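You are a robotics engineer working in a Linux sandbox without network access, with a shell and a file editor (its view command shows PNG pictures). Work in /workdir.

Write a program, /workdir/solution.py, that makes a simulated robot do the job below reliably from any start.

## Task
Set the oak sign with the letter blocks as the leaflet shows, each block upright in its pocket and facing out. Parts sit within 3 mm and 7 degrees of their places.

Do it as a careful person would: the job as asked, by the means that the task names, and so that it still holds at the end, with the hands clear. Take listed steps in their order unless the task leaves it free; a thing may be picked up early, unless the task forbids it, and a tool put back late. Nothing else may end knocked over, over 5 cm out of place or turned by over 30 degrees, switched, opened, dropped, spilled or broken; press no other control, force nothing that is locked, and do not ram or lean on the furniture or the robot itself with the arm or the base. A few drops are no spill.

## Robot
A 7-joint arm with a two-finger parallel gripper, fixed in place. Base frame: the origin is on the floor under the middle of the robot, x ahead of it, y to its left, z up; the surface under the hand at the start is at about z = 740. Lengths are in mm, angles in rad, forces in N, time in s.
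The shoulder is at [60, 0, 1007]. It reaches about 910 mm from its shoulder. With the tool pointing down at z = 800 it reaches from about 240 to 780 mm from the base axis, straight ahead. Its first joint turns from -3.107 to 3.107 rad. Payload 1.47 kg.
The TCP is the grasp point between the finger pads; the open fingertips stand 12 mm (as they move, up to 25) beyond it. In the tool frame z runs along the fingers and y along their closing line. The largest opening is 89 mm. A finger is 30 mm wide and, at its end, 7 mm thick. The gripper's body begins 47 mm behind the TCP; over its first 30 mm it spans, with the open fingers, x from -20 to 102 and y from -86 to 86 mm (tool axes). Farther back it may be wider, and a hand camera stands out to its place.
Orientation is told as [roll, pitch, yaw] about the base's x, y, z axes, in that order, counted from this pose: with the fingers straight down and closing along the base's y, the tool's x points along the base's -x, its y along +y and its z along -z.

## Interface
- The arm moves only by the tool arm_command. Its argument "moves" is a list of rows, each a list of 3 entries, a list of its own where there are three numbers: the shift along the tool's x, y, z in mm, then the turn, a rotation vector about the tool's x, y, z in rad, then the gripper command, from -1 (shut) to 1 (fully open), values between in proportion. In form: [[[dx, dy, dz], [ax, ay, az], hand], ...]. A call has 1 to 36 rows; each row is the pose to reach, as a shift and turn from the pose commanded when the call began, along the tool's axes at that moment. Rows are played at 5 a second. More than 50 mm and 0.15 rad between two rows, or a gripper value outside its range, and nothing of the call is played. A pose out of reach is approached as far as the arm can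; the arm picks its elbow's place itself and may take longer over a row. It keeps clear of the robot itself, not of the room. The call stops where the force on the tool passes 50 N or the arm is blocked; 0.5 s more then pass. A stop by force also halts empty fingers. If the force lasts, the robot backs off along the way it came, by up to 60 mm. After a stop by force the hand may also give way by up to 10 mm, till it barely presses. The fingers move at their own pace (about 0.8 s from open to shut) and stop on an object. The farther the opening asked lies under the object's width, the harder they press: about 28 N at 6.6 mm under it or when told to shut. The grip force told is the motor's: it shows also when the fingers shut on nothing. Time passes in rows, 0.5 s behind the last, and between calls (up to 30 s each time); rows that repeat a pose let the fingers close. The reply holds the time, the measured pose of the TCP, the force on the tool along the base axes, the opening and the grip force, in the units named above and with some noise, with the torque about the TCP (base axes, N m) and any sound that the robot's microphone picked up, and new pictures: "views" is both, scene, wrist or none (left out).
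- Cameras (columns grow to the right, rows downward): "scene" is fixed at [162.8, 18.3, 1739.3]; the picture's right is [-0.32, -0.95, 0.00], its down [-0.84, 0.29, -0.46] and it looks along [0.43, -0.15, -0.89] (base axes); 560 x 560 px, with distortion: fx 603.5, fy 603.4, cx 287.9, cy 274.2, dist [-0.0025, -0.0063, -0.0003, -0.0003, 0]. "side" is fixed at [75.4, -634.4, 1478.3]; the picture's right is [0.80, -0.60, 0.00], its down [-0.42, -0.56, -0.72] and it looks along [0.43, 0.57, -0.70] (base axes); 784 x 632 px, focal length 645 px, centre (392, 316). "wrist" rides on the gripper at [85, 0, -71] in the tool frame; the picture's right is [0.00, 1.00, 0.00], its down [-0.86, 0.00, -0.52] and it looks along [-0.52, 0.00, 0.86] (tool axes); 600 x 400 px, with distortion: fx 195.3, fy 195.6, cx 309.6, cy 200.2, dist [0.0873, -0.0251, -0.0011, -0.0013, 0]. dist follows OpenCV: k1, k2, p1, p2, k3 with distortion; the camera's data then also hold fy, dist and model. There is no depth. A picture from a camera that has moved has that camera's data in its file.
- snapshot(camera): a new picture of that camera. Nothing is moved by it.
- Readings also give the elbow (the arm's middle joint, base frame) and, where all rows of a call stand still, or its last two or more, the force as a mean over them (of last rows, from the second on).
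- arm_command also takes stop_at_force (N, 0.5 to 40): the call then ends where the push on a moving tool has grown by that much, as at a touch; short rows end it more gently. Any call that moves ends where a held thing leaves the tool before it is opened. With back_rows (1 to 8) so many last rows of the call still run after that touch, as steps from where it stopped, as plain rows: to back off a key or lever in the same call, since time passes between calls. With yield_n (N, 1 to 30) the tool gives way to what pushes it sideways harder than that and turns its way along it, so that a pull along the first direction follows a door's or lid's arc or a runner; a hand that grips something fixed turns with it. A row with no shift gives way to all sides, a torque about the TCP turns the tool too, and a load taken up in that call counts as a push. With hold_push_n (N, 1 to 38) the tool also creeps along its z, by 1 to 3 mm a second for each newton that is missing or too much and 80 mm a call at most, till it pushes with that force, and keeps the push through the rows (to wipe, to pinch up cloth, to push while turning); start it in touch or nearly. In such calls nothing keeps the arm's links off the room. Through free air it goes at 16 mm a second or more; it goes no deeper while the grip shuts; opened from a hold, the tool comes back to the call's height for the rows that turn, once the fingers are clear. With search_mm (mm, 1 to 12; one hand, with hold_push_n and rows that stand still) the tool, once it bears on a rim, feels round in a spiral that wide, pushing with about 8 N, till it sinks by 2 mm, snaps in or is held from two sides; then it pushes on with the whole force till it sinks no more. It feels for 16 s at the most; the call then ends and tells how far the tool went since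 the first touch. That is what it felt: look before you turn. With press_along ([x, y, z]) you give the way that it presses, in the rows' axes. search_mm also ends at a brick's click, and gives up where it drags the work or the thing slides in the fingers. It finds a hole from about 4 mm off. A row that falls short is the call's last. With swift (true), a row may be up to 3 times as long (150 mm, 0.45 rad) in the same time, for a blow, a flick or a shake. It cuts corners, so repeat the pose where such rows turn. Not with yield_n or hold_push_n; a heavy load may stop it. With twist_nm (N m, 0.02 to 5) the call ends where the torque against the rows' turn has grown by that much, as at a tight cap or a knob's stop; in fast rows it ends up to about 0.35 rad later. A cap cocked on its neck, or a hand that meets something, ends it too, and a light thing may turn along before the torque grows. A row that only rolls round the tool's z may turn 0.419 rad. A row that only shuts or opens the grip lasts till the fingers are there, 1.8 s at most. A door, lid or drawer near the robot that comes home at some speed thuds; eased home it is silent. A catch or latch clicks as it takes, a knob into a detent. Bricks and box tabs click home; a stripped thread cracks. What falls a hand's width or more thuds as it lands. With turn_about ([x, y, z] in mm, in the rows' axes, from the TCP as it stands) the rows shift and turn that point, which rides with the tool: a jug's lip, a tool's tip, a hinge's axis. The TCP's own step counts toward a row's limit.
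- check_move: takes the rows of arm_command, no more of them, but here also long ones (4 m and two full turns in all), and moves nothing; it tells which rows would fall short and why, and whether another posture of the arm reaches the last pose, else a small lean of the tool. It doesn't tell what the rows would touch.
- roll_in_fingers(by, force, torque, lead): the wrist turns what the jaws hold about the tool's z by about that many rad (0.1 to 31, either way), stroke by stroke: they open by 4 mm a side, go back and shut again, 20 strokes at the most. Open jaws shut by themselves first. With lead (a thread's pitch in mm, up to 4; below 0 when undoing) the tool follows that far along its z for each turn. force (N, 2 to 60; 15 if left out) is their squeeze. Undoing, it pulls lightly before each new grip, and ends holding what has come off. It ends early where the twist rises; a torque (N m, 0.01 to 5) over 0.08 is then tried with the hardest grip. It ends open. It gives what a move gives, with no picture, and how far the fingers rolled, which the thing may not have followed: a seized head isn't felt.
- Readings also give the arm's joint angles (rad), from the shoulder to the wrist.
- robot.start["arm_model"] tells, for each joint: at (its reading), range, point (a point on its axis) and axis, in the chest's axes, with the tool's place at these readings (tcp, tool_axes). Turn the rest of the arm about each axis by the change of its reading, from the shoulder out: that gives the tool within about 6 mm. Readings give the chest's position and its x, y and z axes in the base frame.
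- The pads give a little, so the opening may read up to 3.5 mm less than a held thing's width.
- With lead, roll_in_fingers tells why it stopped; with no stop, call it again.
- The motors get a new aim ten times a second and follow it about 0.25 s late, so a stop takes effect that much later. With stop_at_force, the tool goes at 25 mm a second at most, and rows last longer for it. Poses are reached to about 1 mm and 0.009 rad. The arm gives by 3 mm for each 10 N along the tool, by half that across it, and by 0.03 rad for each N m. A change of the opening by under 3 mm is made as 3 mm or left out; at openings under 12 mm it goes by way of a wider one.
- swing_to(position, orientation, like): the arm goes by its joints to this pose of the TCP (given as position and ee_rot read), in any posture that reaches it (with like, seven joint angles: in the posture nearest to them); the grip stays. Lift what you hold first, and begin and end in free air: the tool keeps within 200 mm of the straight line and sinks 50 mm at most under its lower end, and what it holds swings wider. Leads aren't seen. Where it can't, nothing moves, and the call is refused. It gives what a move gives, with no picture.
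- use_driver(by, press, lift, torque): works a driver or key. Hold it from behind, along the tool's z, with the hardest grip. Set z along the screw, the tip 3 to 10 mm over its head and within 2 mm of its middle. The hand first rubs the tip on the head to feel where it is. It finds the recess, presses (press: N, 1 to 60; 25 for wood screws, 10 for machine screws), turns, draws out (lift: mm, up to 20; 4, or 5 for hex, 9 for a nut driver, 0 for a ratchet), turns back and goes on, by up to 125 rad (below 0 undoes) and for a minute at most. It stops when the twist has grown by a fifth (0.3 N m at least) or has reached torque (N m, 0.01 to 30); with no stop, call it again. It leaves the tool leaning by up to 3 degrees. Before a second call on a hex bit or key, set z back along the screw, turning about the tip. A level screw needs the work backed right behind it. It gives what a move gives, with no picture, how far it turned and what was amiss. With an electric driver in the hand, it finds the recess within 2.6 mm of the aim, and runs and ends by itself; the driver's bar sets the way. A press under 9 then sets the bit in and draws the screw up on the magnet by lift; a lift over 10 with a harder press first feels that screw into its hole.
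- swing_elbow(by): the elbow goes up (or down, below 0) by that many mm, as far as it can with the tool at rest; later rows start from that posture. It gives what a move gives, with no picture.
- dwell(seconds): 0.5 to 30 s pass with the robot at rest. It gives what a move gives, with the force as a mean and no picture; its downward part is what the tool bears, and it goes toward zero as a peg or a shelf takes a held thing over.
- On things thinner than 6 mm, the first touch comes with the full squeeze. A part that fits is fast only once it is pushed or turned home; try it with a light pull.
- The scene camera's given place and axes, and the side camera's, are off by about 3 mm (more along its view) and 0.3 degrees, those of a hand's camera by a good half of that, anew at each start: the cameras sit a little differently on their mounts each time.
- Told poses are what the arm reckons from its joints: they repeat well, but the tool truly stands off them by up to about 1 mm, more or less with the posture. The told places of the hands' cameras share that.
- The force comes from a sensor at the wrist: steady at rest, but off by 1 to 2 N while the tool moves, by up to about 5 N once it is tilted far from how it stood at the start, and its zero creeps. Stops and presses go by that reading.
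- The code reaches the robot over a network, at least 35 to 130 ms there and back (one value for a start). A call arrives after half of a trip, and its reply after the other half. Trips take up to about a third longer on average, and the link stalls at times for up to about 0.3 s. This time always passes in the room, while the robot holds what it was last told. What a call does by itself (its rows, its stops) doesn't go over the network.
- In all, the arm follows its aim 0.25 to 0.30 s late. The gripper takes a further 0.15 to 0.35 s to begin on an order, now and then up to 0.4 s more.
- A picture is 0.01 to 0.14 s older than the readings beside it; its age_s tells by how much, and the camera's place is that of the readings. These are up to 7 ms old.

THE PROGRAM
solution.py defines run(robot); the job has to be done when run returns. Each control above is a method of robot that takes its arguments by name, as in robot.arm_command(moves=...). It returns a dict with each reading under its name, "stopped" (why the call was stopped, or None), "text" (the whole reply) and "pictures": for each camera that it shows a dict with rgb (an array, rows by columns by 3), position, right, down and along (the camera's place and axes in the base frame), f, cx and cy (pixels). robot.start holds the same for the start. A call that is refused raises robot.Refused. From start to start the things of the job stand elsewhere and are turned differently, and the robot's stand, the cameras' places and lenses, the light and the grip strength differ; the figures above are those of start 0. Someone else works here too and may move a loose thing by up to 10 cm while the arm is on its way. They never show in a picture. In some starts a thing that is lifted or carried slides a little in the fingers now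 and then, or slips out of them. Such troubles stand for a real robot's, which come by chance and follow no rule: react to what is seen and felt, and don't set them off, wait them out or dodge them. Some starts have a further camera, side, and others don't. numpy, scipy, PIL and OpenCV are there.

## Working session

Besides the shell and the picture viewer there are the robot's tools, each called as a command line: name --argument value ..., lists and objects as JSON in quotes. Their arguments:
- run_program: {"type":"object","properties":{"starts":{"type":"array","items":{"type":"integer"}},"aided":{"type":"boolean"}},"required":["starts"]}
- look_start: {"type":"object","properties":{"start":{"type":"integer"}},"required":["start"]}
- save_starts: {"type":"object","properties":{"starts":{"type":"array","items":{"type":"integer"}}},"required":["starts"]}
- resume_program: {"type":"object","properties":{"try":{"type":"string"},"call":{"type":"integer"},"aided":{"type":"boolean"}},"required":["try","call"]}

Start 0 reads:
t: 0.0
position: [394.7, 288.3, 1088.4]
ee_rot: [0.0, 0.0, 0.0]
ft_force: [0.0, 0.0, 0.0]
moment: [0.0, 0.0, 0.0]
grip_width: 88.9
gripper_force: 0.0
joint angles: [0.698, -0.124, 0.012, 1.829, 0.002, 1.436, -2.431]
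elbow: [72.0, 11.0, 1304.0]
chest position: [-0.2, 0.1, 1007.0]
chest axes: [[1.0, 0.0004, 0.0], [-0.0004, 1.0, 0.0], [0.0, 0.0, 1.0]]
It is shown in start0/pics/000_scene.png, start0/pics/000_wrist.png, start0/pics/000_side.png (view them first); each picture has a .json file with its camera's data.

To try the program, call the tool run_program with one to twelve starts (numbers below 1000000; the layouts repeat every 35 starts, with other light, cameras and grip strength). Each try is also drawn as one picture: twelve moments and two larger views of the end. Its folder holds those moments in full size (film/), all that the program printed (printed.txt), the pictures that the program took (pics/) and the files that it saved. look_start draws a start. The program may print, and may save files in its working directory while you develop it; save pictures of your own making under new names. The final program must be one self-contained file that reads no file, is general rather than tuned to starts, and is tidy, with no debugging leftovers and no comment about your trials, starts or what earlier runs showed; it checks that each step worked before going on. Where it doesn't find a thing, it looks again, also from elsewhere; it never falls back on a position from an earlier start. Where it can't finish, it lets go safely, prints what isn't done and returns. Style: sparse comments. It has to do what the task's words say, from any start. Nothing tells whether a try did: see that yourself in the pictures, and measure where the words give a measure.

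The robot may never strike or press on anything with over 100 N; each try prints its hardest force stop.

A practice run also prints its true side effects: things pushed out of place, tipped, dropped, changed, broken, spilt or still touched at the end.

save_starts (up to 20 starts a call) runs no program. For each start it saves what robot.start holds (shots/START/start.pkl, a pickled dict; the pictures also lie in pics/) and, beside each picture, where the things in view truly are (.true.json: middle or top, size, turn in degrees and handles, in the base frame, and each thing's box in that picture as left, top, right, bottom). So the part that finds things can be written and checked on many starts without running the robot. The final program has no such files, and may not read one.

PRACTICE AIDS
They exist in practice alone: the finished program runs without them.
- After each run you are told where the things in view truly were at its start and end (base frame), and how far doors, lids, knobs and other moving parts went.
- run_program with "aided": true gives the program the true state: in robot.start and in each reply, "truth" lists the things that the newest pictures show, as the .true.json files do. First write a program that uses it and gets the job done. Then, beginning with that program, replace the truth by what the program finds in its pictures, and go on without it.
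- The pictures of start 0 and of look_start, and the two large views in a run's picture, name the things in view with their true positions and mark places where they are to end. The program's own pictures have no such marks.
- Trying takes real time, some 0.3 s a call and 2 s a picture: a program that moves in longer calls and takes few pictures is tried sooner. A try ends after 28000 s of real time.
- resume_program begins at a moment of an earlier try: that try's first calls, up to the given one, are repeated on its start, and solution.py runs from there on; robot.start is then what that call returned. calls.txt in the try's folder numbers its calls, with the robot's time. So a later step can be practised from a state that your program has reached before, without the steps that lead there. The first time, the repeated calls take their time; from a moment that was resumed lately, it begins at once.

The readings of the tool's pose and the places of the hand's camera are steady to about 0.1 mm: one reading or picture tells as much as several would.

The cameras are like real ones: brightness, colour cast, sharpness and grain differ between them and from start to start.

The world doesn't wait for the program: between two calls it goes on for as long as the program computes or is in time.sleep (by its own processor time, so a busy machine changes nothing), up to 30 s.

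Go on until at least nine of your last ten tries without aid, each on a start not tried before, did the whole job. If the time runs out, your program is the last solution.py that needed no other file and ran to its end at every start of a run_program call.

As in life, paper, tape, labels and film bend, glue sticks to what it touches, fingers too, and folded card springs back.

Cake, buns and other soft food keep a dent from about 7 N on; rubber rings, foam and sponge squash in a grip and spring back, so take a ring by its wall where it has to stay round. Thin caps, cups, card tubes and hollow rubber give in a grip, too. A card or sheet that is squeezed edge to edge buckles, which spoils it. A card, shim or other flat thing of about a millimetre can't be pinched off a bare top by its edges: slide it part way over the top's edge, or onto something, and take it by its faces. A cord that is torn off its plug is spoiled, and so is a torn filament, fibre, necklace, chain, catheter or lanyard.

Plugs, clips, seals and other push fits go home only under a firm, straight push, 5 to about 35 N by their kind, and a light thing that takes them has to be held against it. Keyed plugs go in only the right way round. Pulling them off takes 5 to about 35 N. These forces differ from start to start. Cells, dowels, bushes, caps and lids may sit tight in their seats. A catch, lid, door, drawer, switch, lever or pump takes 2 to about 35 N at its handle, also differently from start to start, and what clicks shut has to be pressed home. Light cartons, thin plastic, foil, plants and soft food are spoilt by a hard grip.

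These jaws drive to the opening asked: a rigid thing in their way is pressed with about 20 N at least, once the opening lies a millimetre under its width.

```bash
cd /workdir; ls -laR . | head -50; cat start0/pics/*.json; nproc; python3 -c "import cv2, scipy, numpy; print(cv2.__version__, scipy.__version__, numpy.__version__)"
```

```text
.:
total 16
drwxr-xr-x  4 agent agent 4096 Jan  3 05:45 .
drwxr-xr-x 22 root  root  4096 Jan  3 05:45 ..
drwxr-xr-x  2 agent agent 4096 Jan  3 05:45 pics
drwxr-xr-x  3 agent agent 4096 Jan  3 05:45 start0

./pics:
total 8
drwxr-xr-x 2 agent agent 4096 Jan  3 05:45 .
drwxr-xr-x 4 agent agent 4096 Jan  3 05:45 ..

./start0:
total 12
drwxr-xr-x 3 agent agent 4096 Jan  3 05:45 .
drwxr-xr-x 4 agent agent 4096 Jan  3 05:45 ..
drwxr-xr-x 2 agent agent 4096 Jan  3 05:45 pics

./start0/pics:
total 1308
drwxr-xr-x 2 agent agent   4096 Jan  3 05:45 .
drwxr-xr-x 3 agent agent   4096 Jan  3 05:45 ..
-rw-r--r-- 1 agent agent    277 Jan  1  1970 000_scene.json
-rw-r--r-- 1 agent agent 484818 Jan  1  1970 000_scene.png
-rw-r--r-- 1 agent agent    193 Jan  1  1970 000_side.json
-rw-r--r-- 1 agent agent 561428 Jan  1  1970 000_side.png
-rw-r--r-- 1 agent agent    274 Jan  1  1970 000_wrist.json
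-rw-r--r-- 1 agent agent 262718 Jan  1  1970 000_wrist.png
{"position": [162.8, 18.3, 1739.3], "right": [-0.3244, -0.9459, 0.0], "down": [-0.8422, 0.2888, -0.4552], "along": [0.4306, -0.1477, -0.8904], "f": 603.5, "cx": 287.9, "cy": 274.2, "fy": 603.4, "dist": [-0.0025, -0.0063, -0.0003, -0.0003, 0], "model": "radial", "age_s": 0.079}{"position": [75.4, -634.4, 1478.3], "right": [0.8003, -0.5996, 0.0], "down": [-0.4179, -0.5577, -0.7172], "along": [0.43, 0.574, -0.6969], "f": 644.6, "cx": 392.0, "cy": 316.0, "age_s": 0.081}{"position": [308.5, 289.1, 1160.5], "right": [-0.0004, 1.0, 0.0017], "down": [0.8556, -0.0005, 0.5177], "along": [0.5177, 0.0017, -0.8556], "f": 195.3, "cx": 309.6, "cy": 200.2, "fy": 195.6, "dist": [0.0873, -0.0251, -0.0011, -0.0013, 0], "model": "radial", "age_s": 0.073}2
4.12.0 1.16.1 2.3.5
```

View /workdir/start0/pics/000_scene.png

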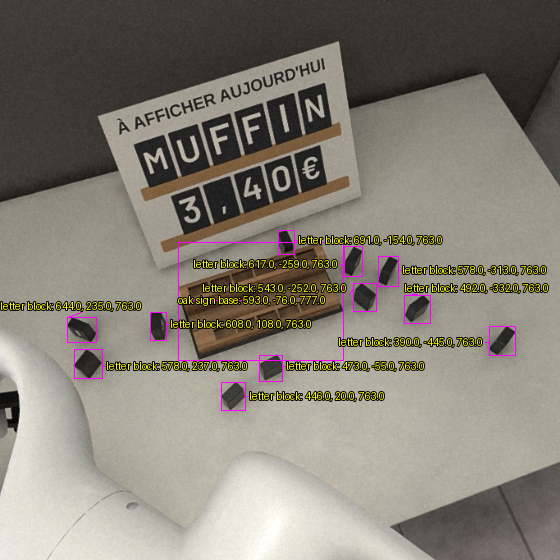

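View /workdir/start0/pics/000_wrist.png

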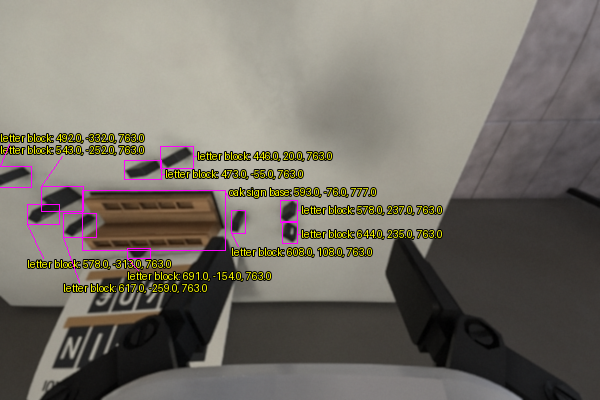

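View /workdir/start0/pics/000_side.png

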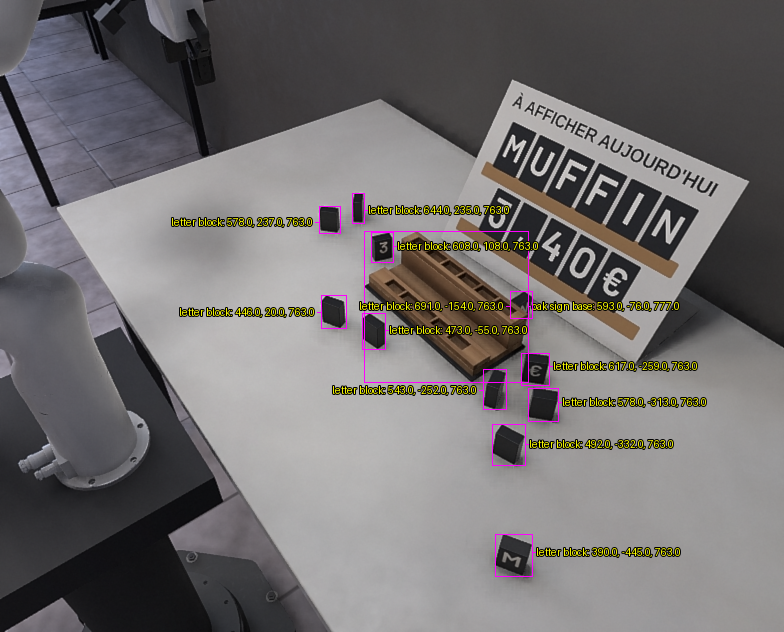

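save_starts --starts '[0,1,2,3,4,5,6,7,8,9,10,11,12,13,14,15,16,17,18,19]'

```text
shots/0: start.pkl, pics/000_scene.true.json, pics/000_wrist.true.json, pics/000_side.true.json
shots/1: start.pkl, pics/000_scene.true.json, pics/000_wrist.true.json, pics/000_side.true.json
shots/2: start.pkl, pics/000_scene.true.json, pics/000_wrist.true.json, pics/000_side.true.json
shots/3: start.pkl, pics/000_scene.true.json, pics/000_wrist.true.json, pics/000_side.true.json
shots/4: start.pkl, pics/000_scene.true.json, pics/000_wrist.true.json, pics/000_side.true.json
shots/5: start.pkl, pics/000_scene.true.json, pics/000_wrist.true.json, pics/000_side.true.json
shots/6: start.pkl, pics/000_scene.true.json, pics/000_wrist.true.json, pics/000_side.true.json
shots/7: start.pkl, pics/000_scene.true.json, pics/000_wrist.true.json, pics/000_side.true.json
shots/8: start.pkl, pics/000_scene.true.json, pics/000_wrist.true.json, pics/000_side.true.json
shots/9: start.pkl, pics/000_scene.true.json, pics/000_wrist.true.json, pics/000_side.true.json
shots/10: start.pkl, pics/000_scene.true.json, pics/000_wrist.true.json, pics/000_side.true.json
shots/11: start.pkl, pics/000_scene.true.json, pics/000_wrist.true.json, pics/000_side.true.json
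shots/12: start.pkl, pics/000_scene.true.json, pics/000_wrist.true.json, pics/000_side.true.json
shots/13: start.pkl, pics/000_scene.true.json, pics/000_wrist.true.json, pics/000_side.true.json
shots/14: start.pkl, pics/000_scene.true.json, pics/000_wrist.true.json, pics/000_side.true.json
shots/15: start.pkl, pics/000_scene.true.json, pics/000_wrist.true.json, pics/000_side.true.json
shots/16: start.pkl, pics/000_scene.true.json, pics/000_wrist.true.json, pics/000_side.true.json
shots/17: start.pkl, pics/000_scene.true.json, pics/000_wrist.true.json, pics/000_side.true.json
shots/18: start.pkl, pics/000_scene.true.json, pics/000_wrist.true.json, pics/000_side.true.json
shots/19: start.pkl, pics/000_scene.true.json, pics/000_wrist.true.json, pics/000_side.true.json
```

save_starts --starts '[20,21,22,23,24,25,26,27,28,29,30,31,32,33,34]'

```text
shots/20: start.pkl, pics/000_scene.true.json, pics/000_wrist.true.json, pics/000_side.true.json
shots/21: start.pkl, pics/000_scene.true.json, pics/000_wrist.true.json, pics/000_side.true.json
shots/22: start.pkl, pics/000_scene.true.json, pics/000_wrist.true.json, pics/000_side.true.json
shots/23: start.pkl, pics/000_scene.true.json, pics/000_wrist.true.json, pics/000_side.true.json
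shots/24: start.pkl, pics/000_scene.true.json, pics/000_wrist.true.json, pics/000_side.true.json
shots/25: start.pkl, pics/000_scene.true.json, pics/000_wrist.true.json, pics/000_side.true.json
shots/26: start.pkl, pics/000_scene.true.json, pics/000_wrist.true.json, pics/000_side.true.json
shots/27: start.pkl, pics/000_scene.true.json, pics/000_wrist.true.json, pics/000_side.true.json
shots/28: start.pkl, pics/000_scene.true.json, pics/000_wrist.true.json, pics/000_side.true.json
shots/29: start.pkl, pics/000_scene.true.json, pics/000_wrist.true.json, pics/000_side.true.json
shots/30: start.pkl, pics/000_scene.true.json, pics/000_wrist.true.json, pics/000_side.true.json
shots/31: start.pkl, pics/000_scene.true.json, pics/000_wrist.true.json, pics/000_side.true.json
shots/32: start.pkl, pics/000_scene.true.json, pics/000_wrist.true.json, pics/000_side.true.json
shots/33: start.pkl, pics/000_scene.true.json, pics/000_wrist.true.json, pics/000_side.true.json
shots/34: start.pkl, pics/000_scene.true.json, pics/000_wrist.true.json, pics/000_side.true.json
```

```bash
cd /workdir; ls shots/0 shots/0/pics; cat shots/0/pics/000_scene.true.json; python3 -c "
import pickle
d=pickle.load(open('shots/0/start.pkl','rb'))
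for k,v in d.items():
    if k!='pictures': print(k,v)
for k,v in d['pictures'].items(): print(k,{a:(b if a!='rgb' else b.shape) for a,b in v.items()})
"; pip list 2>/dev/null; fc-list | head -30; free -g
```

```text
shots/0:
pics
start.pkl

shots/0/pics:
000_scene.json
000_scene.png
000_scene.true.json
000_side.json
000_side.png
000_side.true.json
000_wrist.json
000_wrist.png
000_wrist.true.json
{"time_s": 0.0, "things": [{"name": "oak sign base", "centre": [593.0, -76.0, 777.0], "size": [270.0, 115.0, 75.0], "yaw": -89.0, "tilt": 0, "foot_top_z": [740.0, 815.0], "box": [178, 242, 343, 360]}, {"name": "letter block", "centre": [390.0, -445.0, 763.0], "size": [34.0, 18.0, 46.0], "yaw": -59.0, "tilt": 0, "foot_top_z": [740.0, 786.0], "box": [489, 326, 515, 355]}, {"name": "letter block", "centre": [578.0, 237.0, 763.0], "size": [34.0, 18.0, 46.0], "yaw": 130.0, "tilt": 0, "foot_top_z": [740.0, 786.0], "box": [74, 349, 102, 378]}, {"name": "letter block", "centre": [446.0, 20.0, 763.0], "size": [34.0, 18.0, 46.0], "yaw": 116.0, "tilt": 0, "foot_top_z": [740.0, 786.0], "box": [221, 382, 245, 410]}, {"name": "letter block", "centre": [578.0, -313.0, 763.0], "size": [34.0, 18.0, 46.0], "yaw": 131.0, "tilt": 0, "foot_top_z": [740.0, 786.0], "box": [378, 256, 398, 286]}, {"name": "letter block", "centre": [644.0, 235.0, 763.0], "size": [34.0, 18.0, 46.0], "yaw": -131.0, "tilt": 0, "foot_top_z": [740.0, 786.0], "box": [67, 317, 96, 342]}, {"name": "letter block", "centre": [691.0, -154.0, 763.0], "size": [34.0, 18.0, 46.0], "yaw": 3.0, "tilt": 0, "foot_top_z": [740.0, 786.0], "box": [278, 230, 294, 254]}, {"name": "letter block", "centre": [608.0, 108.0, 763.0], "size": [34.0, 18.0, 46.0], "yaw": -16.0, "tilt": 0, "foot_top_z": [740.0, 786.0], "box": [150, 312, 166, 340]}, {"name":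 "letter block", "centre": [543.0, -252.0, 763.0], "size": [34.0, 18.0, 46.0], "yaw": 28.0, "tilt": 0, "foot_top_z": [740.0, 786.0], "box": [353, 283, 376, 311]}, {"name": "letter block", "centre": [473.0, -55.0, 763.0], "size": [34.0, 18.0, 46.0], "yaw": 100.0, "tilt": 0, "foot_top_z": [740.0, 786.0], "box": [259, 355, 282, 381]}, {"name": "letter block", "centre": [492.0, -332.0, 763.0], "size": [34.0, 18.0, 46.0], "yaw": 108.0, "tilt": 0, "foot_top_z": [740.0, 786.0], "box": [404, 295, 430, 323]}, {"name": "letter block", "centre": [617.0, -259.0, 763.0], "size": [34.0, 18.0, 46.0], "yaw": -48.0, "tilt": 0, "foot_top_z": [740.0, 786.0], "box": [344, 246, 362, 276]}]}stopped None
text t: 0.0
position: [394.7, 288.3, 1088.4]
ee_rot: [0.0, 0.0, 0.0]
ft_force: [0.0, 0.0, 0.0]
moment: [0.0, 0.0, 0.0]
grip_width: 88.9
gripper_force: 0.0
joint angles: [0.698, -0.124, 0.012, 1.829, 0.002, 1.436, -2.431]
elbow: [72.0, 11.0, 1304.0]
chest position: [-0.2, 0.1, 1007.0]
chest axes: [[1.0, 0.0004, 0.0], [-0.0004, 1.0, 0.0], [0.0, 0.0, 1.0]]
t 0.0
position [394.7, 288.3, 1088.4]
ee_rot [0.0, 0.0, 0.0]
ft_force [0.0, 0.0, 0.0]
moment [0.0, 0.0, 0.0]
grip_width 88.9
gripper_force 0.0
joint angles [0.698, -0.124, 0.012, 1.829, 0.002, 1.436, -2.431]
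elbow [72.0, 11.0, 1304.0]
chest position [-0.2, 0.1, 1007.0]
chest axes [[1.0, 0.0004, 0.0], [-0.0004, 1.0, 0.0], [0.0, 0.0, 1.0]]
arm_model {'at': [0.69726, -0.12427, 0.01239, 1.82911, 0.00122, 1.43641, -2.43089], 'range': [[-3.05433, 3.05433], [-2.02458, 2.05949], [-3.05433, 3.05433], [-0.05236, 3.15905], [-3.05433, 3.05433], [-1.65806, 3.10669], [-3.05433, 3.05433]], 'point': [[60.0, 0.0, 0.0], [60.0, 0.0, 0.0], [32.2, -23.3, 290.7], [71.7, 10.6, 297.2], [337.0, 238.6, 328.3], [337.0, 238.6, 328.3], [394.7, 288.1, 231.3]], 'axis': [[0.0, 0.0, 1.0], [-0.6422, 0.7666, 0.0], [-0.095, -0.0796, 0.9923], [-0.6516, 0.7586, -0.0015], [0.7519, 0.6456, -0.1337], [-0.6515, 0.7587, -0.0003], [0.0004, -0.0001, -1.0]], 'slides': [False, False, False, False, False, False, False], 'tcp': [394.7, 288.1, 81.5], 'tool_axes': [[-1.0, 0.0012, -0.0004], [0.0012, 1.0, -0.0001], [0.0004, -0.0001, -1.0]]}
scene {'position': array([ 162.8,   18.3, 1739.3]), 'right': array([-0.3244, -0.9459,  0.    ]), 'down': array([-0.8422,  0.2888, -0.4552]), 'along': array([ 0.4306, -0.1477, -0.8904]), 'f': 603.5, 'cx': 287.9, 'cy': 274.2, 'fy': 603.4, 'dist': array([-0.0025, -0.0063, -0.0003, -0.0003,  0.    ]), 'model': 'radial', 'age_s': 0.079, 'rgb': (560, 560, 3)}
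wrist {'position': array([ 308.5,  289.1, 1160.5]), 'right': array([-4.0e-04,  1.0e+00,  1.7e-03]), 'down': array([ 8.556e-01, -5.000e-04,  5.177e-01]), 'along': array([ 0.5177,  0.0017, -0.8556]), 'f': 195.3, 'cx': 309.6, 'cy': 200.2, 'fy': 195.6, 'dist': array([ 0.0873, -0.0251, -0.0011, -0.0013,  0.    ]), 'model': 'radial', 'age_s': 0.073, 'rgb': (400, 600, 3)}
side {'position': array([  75.4, -634.4, 1478.3]), 'right': array([ 0.8003, -0.5996,  0.    ]), 'down': array([-0.4179, -0.5577, -0.7172]), 'along': array([ 0.43  ,  0.574 , -0.6969]), 'f': 644.6, 'cx': 392.0, 'cy': 316.0, 'age_s': 0.081, 'rgb': (632, 784, 3)}
               total        used        free      shared  buff/cache   available
Mem:               3           0           3           0           0           3
Swap:              0           0           0bash: fc-list: command not found
```

```bash
cd /workdir; mkdir -p v; python3 -c "
import pickle,cv2,numpy as np
for g in range(3):
  ims=[]
  for s in range(g*12,g*12+12):
    if s<35:
      d=pickle.load(open(f'shots/{s}/start.pkl','rb'))
      im=d['pictures']['scene']['rgb'][:,:,::-1].copy()
      print(s,{k:v['rgb'].shape for k,v in d['pictures'].items()},d['position'],d['ee_rot'],d['chest position'] if 'chest position' in d else '')
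      im=cv2.resize(im,(500,500))
      cv2.putText(im,str(s),(5,25),0,1,(0,255,255),2)
    else: im=np.zeros((500,500,3),np.uint8)
    ims.append(im)
  cv2.imwrite(f'v/sc{g}.png',np.vstack([np.hstack(ims[i*4:i*4+4]) for i in range(3)]))
"
```

```text
0 {'scene': (560, 560, 3), 'wrist': (400, 600, 3), 'side': (632, 784, 3)} [394.7, 288.3, 1088.4] [0.0, 0.0, 0.0] [-0.2, 0.1, 1007.0]
1 {'scene': (560, 560, 3), 'wrist': (400, 600, 3), 'side': (632, 784, 3)} [468.4, -14.0, 1044.8] [0.0, 0.0, 0.0] [0.3, 0.1, 1007.0]
2 {'scene': (560, 560, 3), 'wrist': (400, 600, 3), 'side': (632, 784, 3)} [464.1, -250.6, 1049.5] [0.0, 0.0, 0.0] [0.0, 0.1, 1007.0]
3 {'scene': (560, 560, 3), 'wrist': (400, 600, 3), 'side': (632, 784, 3)} [477.0, -235.5, 1033.9] [0.005, -0.003, -0.007] [-0.0, 0.0, 1007.0]
4 {'scene': (560, 560, 3), 'wrist': (400, 600, 3), 'side': (632, 784, 3)} [460.7, 42.3, 1001.1] [0.0, 0.0, 0.0] [0.1, 0.1, 1007.1]
5 {'scene': (560, 560, 3), 'wrist': (400, 600, 3), 'side': (632, 784, 3)} [386.1, -253.8, 1053.1] [0.001, 0.002, 0.0] [0.1, 0.0, 1007.1]
6 {'scene': (560, 560, 3), 'wrist': (400, 600, 3), 'side': (632, 784, 3)} [262.6, -286.9, 1014.6] [-0.002, 0.0, 0.002] [-0.0, 0.1, 1007.1]
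7 {'scene': (560, 560, 3), 'wrist': (400, 600, 3), 'side': (632, 784, 3)} [392.0, 8.0, 1056.6] [0.002, 0.0, 0.0] [-0.1, -0.0, 1006.9]
8 {'scene': (560, 560, 3), 'wrist': (400, 600, 3), 'side': (632, 784, 3)} [404.3, 102.4, 1063.4] [0.0, 0.0, 0.0] [-0.0, -0.1, 1007.0]
9 {'scene': (560, 560, 3), 'wrist': (400, 600, 3), 'side': (632, 784, 3)} [427.7, -134.8, 1037.6] [0.0, 0.0, 0.0] [-0.2, 0.1, 1007.1]
10 {'scene': (560, 560, 3), 'wrist': (400, 600, 3), 'side': (632, 784, 3)} [408.1, -177.3, 1028.9] [0.0, 0.0, 0.0] [0.1, -0.0, 1007.0]
11 {'scene': (560, 560, 3), 'wrist': (400, 600, 3), 'side': (632, 784, 3)} [288.6, 445.4, 1044.6] [0.002, 0.0, 0.001] [0.1, -0.0, 1006.7]
12 {'scene': (560, 560, 3), 'wrist': (400, 600, 3), 'side': (632, 784, 3)} [191.9, 372.4, 1005.8] [0.0, 0.0, 0.0] [0.1, 0.2, 1007.0]
13 {'scene': (560, 560, 3), 'wrist': (400, 600, 3), 'side': (632, 784, 3)} [402.9, -350.6, 1057.4] [0.002, 0.002, 0.003] [-0.0, -0.0, 1007.0]
14 {'scene': (560, 560, 3), 'wrist': (400, 600, 3), 'side': (632, 784, 3)} [460.2, 32.5, 1102.6] [0.0, 0.0, 0.002] [-0.0, 0.0, 1006.8]
15 {'scene': (560, 560, 3), 'wrist': (400, 600, 3), 'side': (632, 784, 3)} [387.9, -56.7, 1099.4] [-0.002, 0.0, 0.0] [0.1, 0.0, 1007.1]
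16 {'scene': (560, 560, 3), 'wrist': (400, 600, 3), 'side': (632, 784, 3)} [399.8, 103.3, 1108.8] [0.004, 0.0, 0.0] [0.1, 0.1, 1007.1]
17 {'scene': (560, 560, 3), 'wrist': (400, 600, 3), 'side': (632, 784, 3)} [434.3, 65.7, 1070.8] [0.002, -0.002, 0.0] [-0.2, -0.1, 1007.1]
18 {'scene': (560, 560, 3), 'wrist': (400, 600, 3), 'side': (632, 784, 3)} [437.8, -305.6, 1007.8] [0.0, 0.0, 0.0] [0.0, -0.0, 1007.0]
19 {'scene': (560, 560, 3), 'wrist': (400, 600, 3), 'side': (632, 784, 3)} [394.6, 359.7, 1086.0] [0.0, 0.0, 0.0] [-0.0, 0.1, 1006.9]
20 {'scene': (560, 560, 3), 'wrist': (400, 600, 3), 'side': (632, 784, 3)} [461.1, 40.8, 1000.0] [0.0, 0.0, 0.0] [0.0, -0.1, 1007.1]
21 {'scene': (560, 560, 3), 'wrist': (400, 600, 3), 'side': (632, 784, 3)} [422.4, 326.8, 1027.6] [0.0, -0.001, 0.0] [0.1, 0.1, 1007.1]
22 {'scene': (560, 560, 3), 'wrist': (400, 600, 3), 'side': (632, 784, 3)} [377.0, -268.5, 1090.5] [0.0, 0.0, 0.0] [-0.0, 0.1, 1007.0]
23 {'scene': (560, 560, 3), 'wrist': (400, 600, 3), 'side': (632, 784, 3)} [428.7, -157.8, 1098.7] [0.0, 0.0, 0.0] [0.1, -0.2, 1007.1]
24 {'scene': (560, 560, 3), 'wrist': (400, 600, 3), 'side': (632, 784, 3)} [371.8, 357.1, 1011.7] [0.0, 0.0, 0.0] [0.2, 0.0, 1007.0]
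25 {'scene': (560, 560, 3), 'wrist': (400, 600, 3), 'side': (632, 784, 3)} [359.5, 133.5, 1107.7] [0.0, 0.0, 0.0] [-0.1, -0.1, 1007.0]
26 {'scene': (560, 560, 3), 'wrist': (400, 600, 3), 'side': (632, 784, 3)} [475.6, 242.3, 998.8] [-0.002, -0.002, 0.0] [-0.0, 0.1, 1007.0]
27 {'scene': (560, 560, 3), 'wrist': (400, 600, 3), 'side': (632, 784, 3)} [429.3, -282.5, 1012.3] [0.0, 0.0, 0.0] [0.1, 0.0, 1007.1]
28 {'scene': (560, 560, 3), 'wrist': (400, 600, 3), 'side': (632, 784, 3)} [387.8, 20.0, 1078.4] [0.001, -0.002, 0.0] [0.1, -0.1, 1007.1]
29 {'scene': (560, 560, 3), 'wrist': (400, 600, 3), 'side': (632, 784, 3)} [366.5, 30.8, 1095.6] [0.0, 0.0, 0.002] [0.0, -0.0, 1007.0]
30 {'scene': (560, 560, 3), 'wrist': (400, 600, 3), 'side': (632, 784, 3)} [445.7, -283.5, 1075.5] [0.0, 0.0, 0.002] [0.1, -0.1, 1007.1]
31 {'scene': (560, 560, 3), 'wrist': (400, 600, 3), 'side': (632, 784, 3)} [433.6, -162.7, 1046.5] [-0.002, -0.002, 0.0] [0.0, -0.1, 1007.1]
32 {'scene': (560, 560, 3), 'wrist': (400, 600, 3), 'side': (632, 784, 3)} [389.3, -45.1, 1049.7] [-0.002, 0.002, 0.0] [-0.1, -0.2, 1007.1]
33 {'scene': (560, 560, 3), 'wrist': (400, 600, 3), 'side': (632, 784, 3)} [455.1, -76.0, 1044.5] [0.0, 0.0, 0.0] [0.1, 0.1, 1007.0]
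34 {'scene': (560, 560, 3), 'wrist': (400, 600, 3), 'side': (632, 784, 3)} [432.8, 312.7, 1056.3] [0.0, -0.002, 0.002] [-0.1, 0.1, 1007.1]
```

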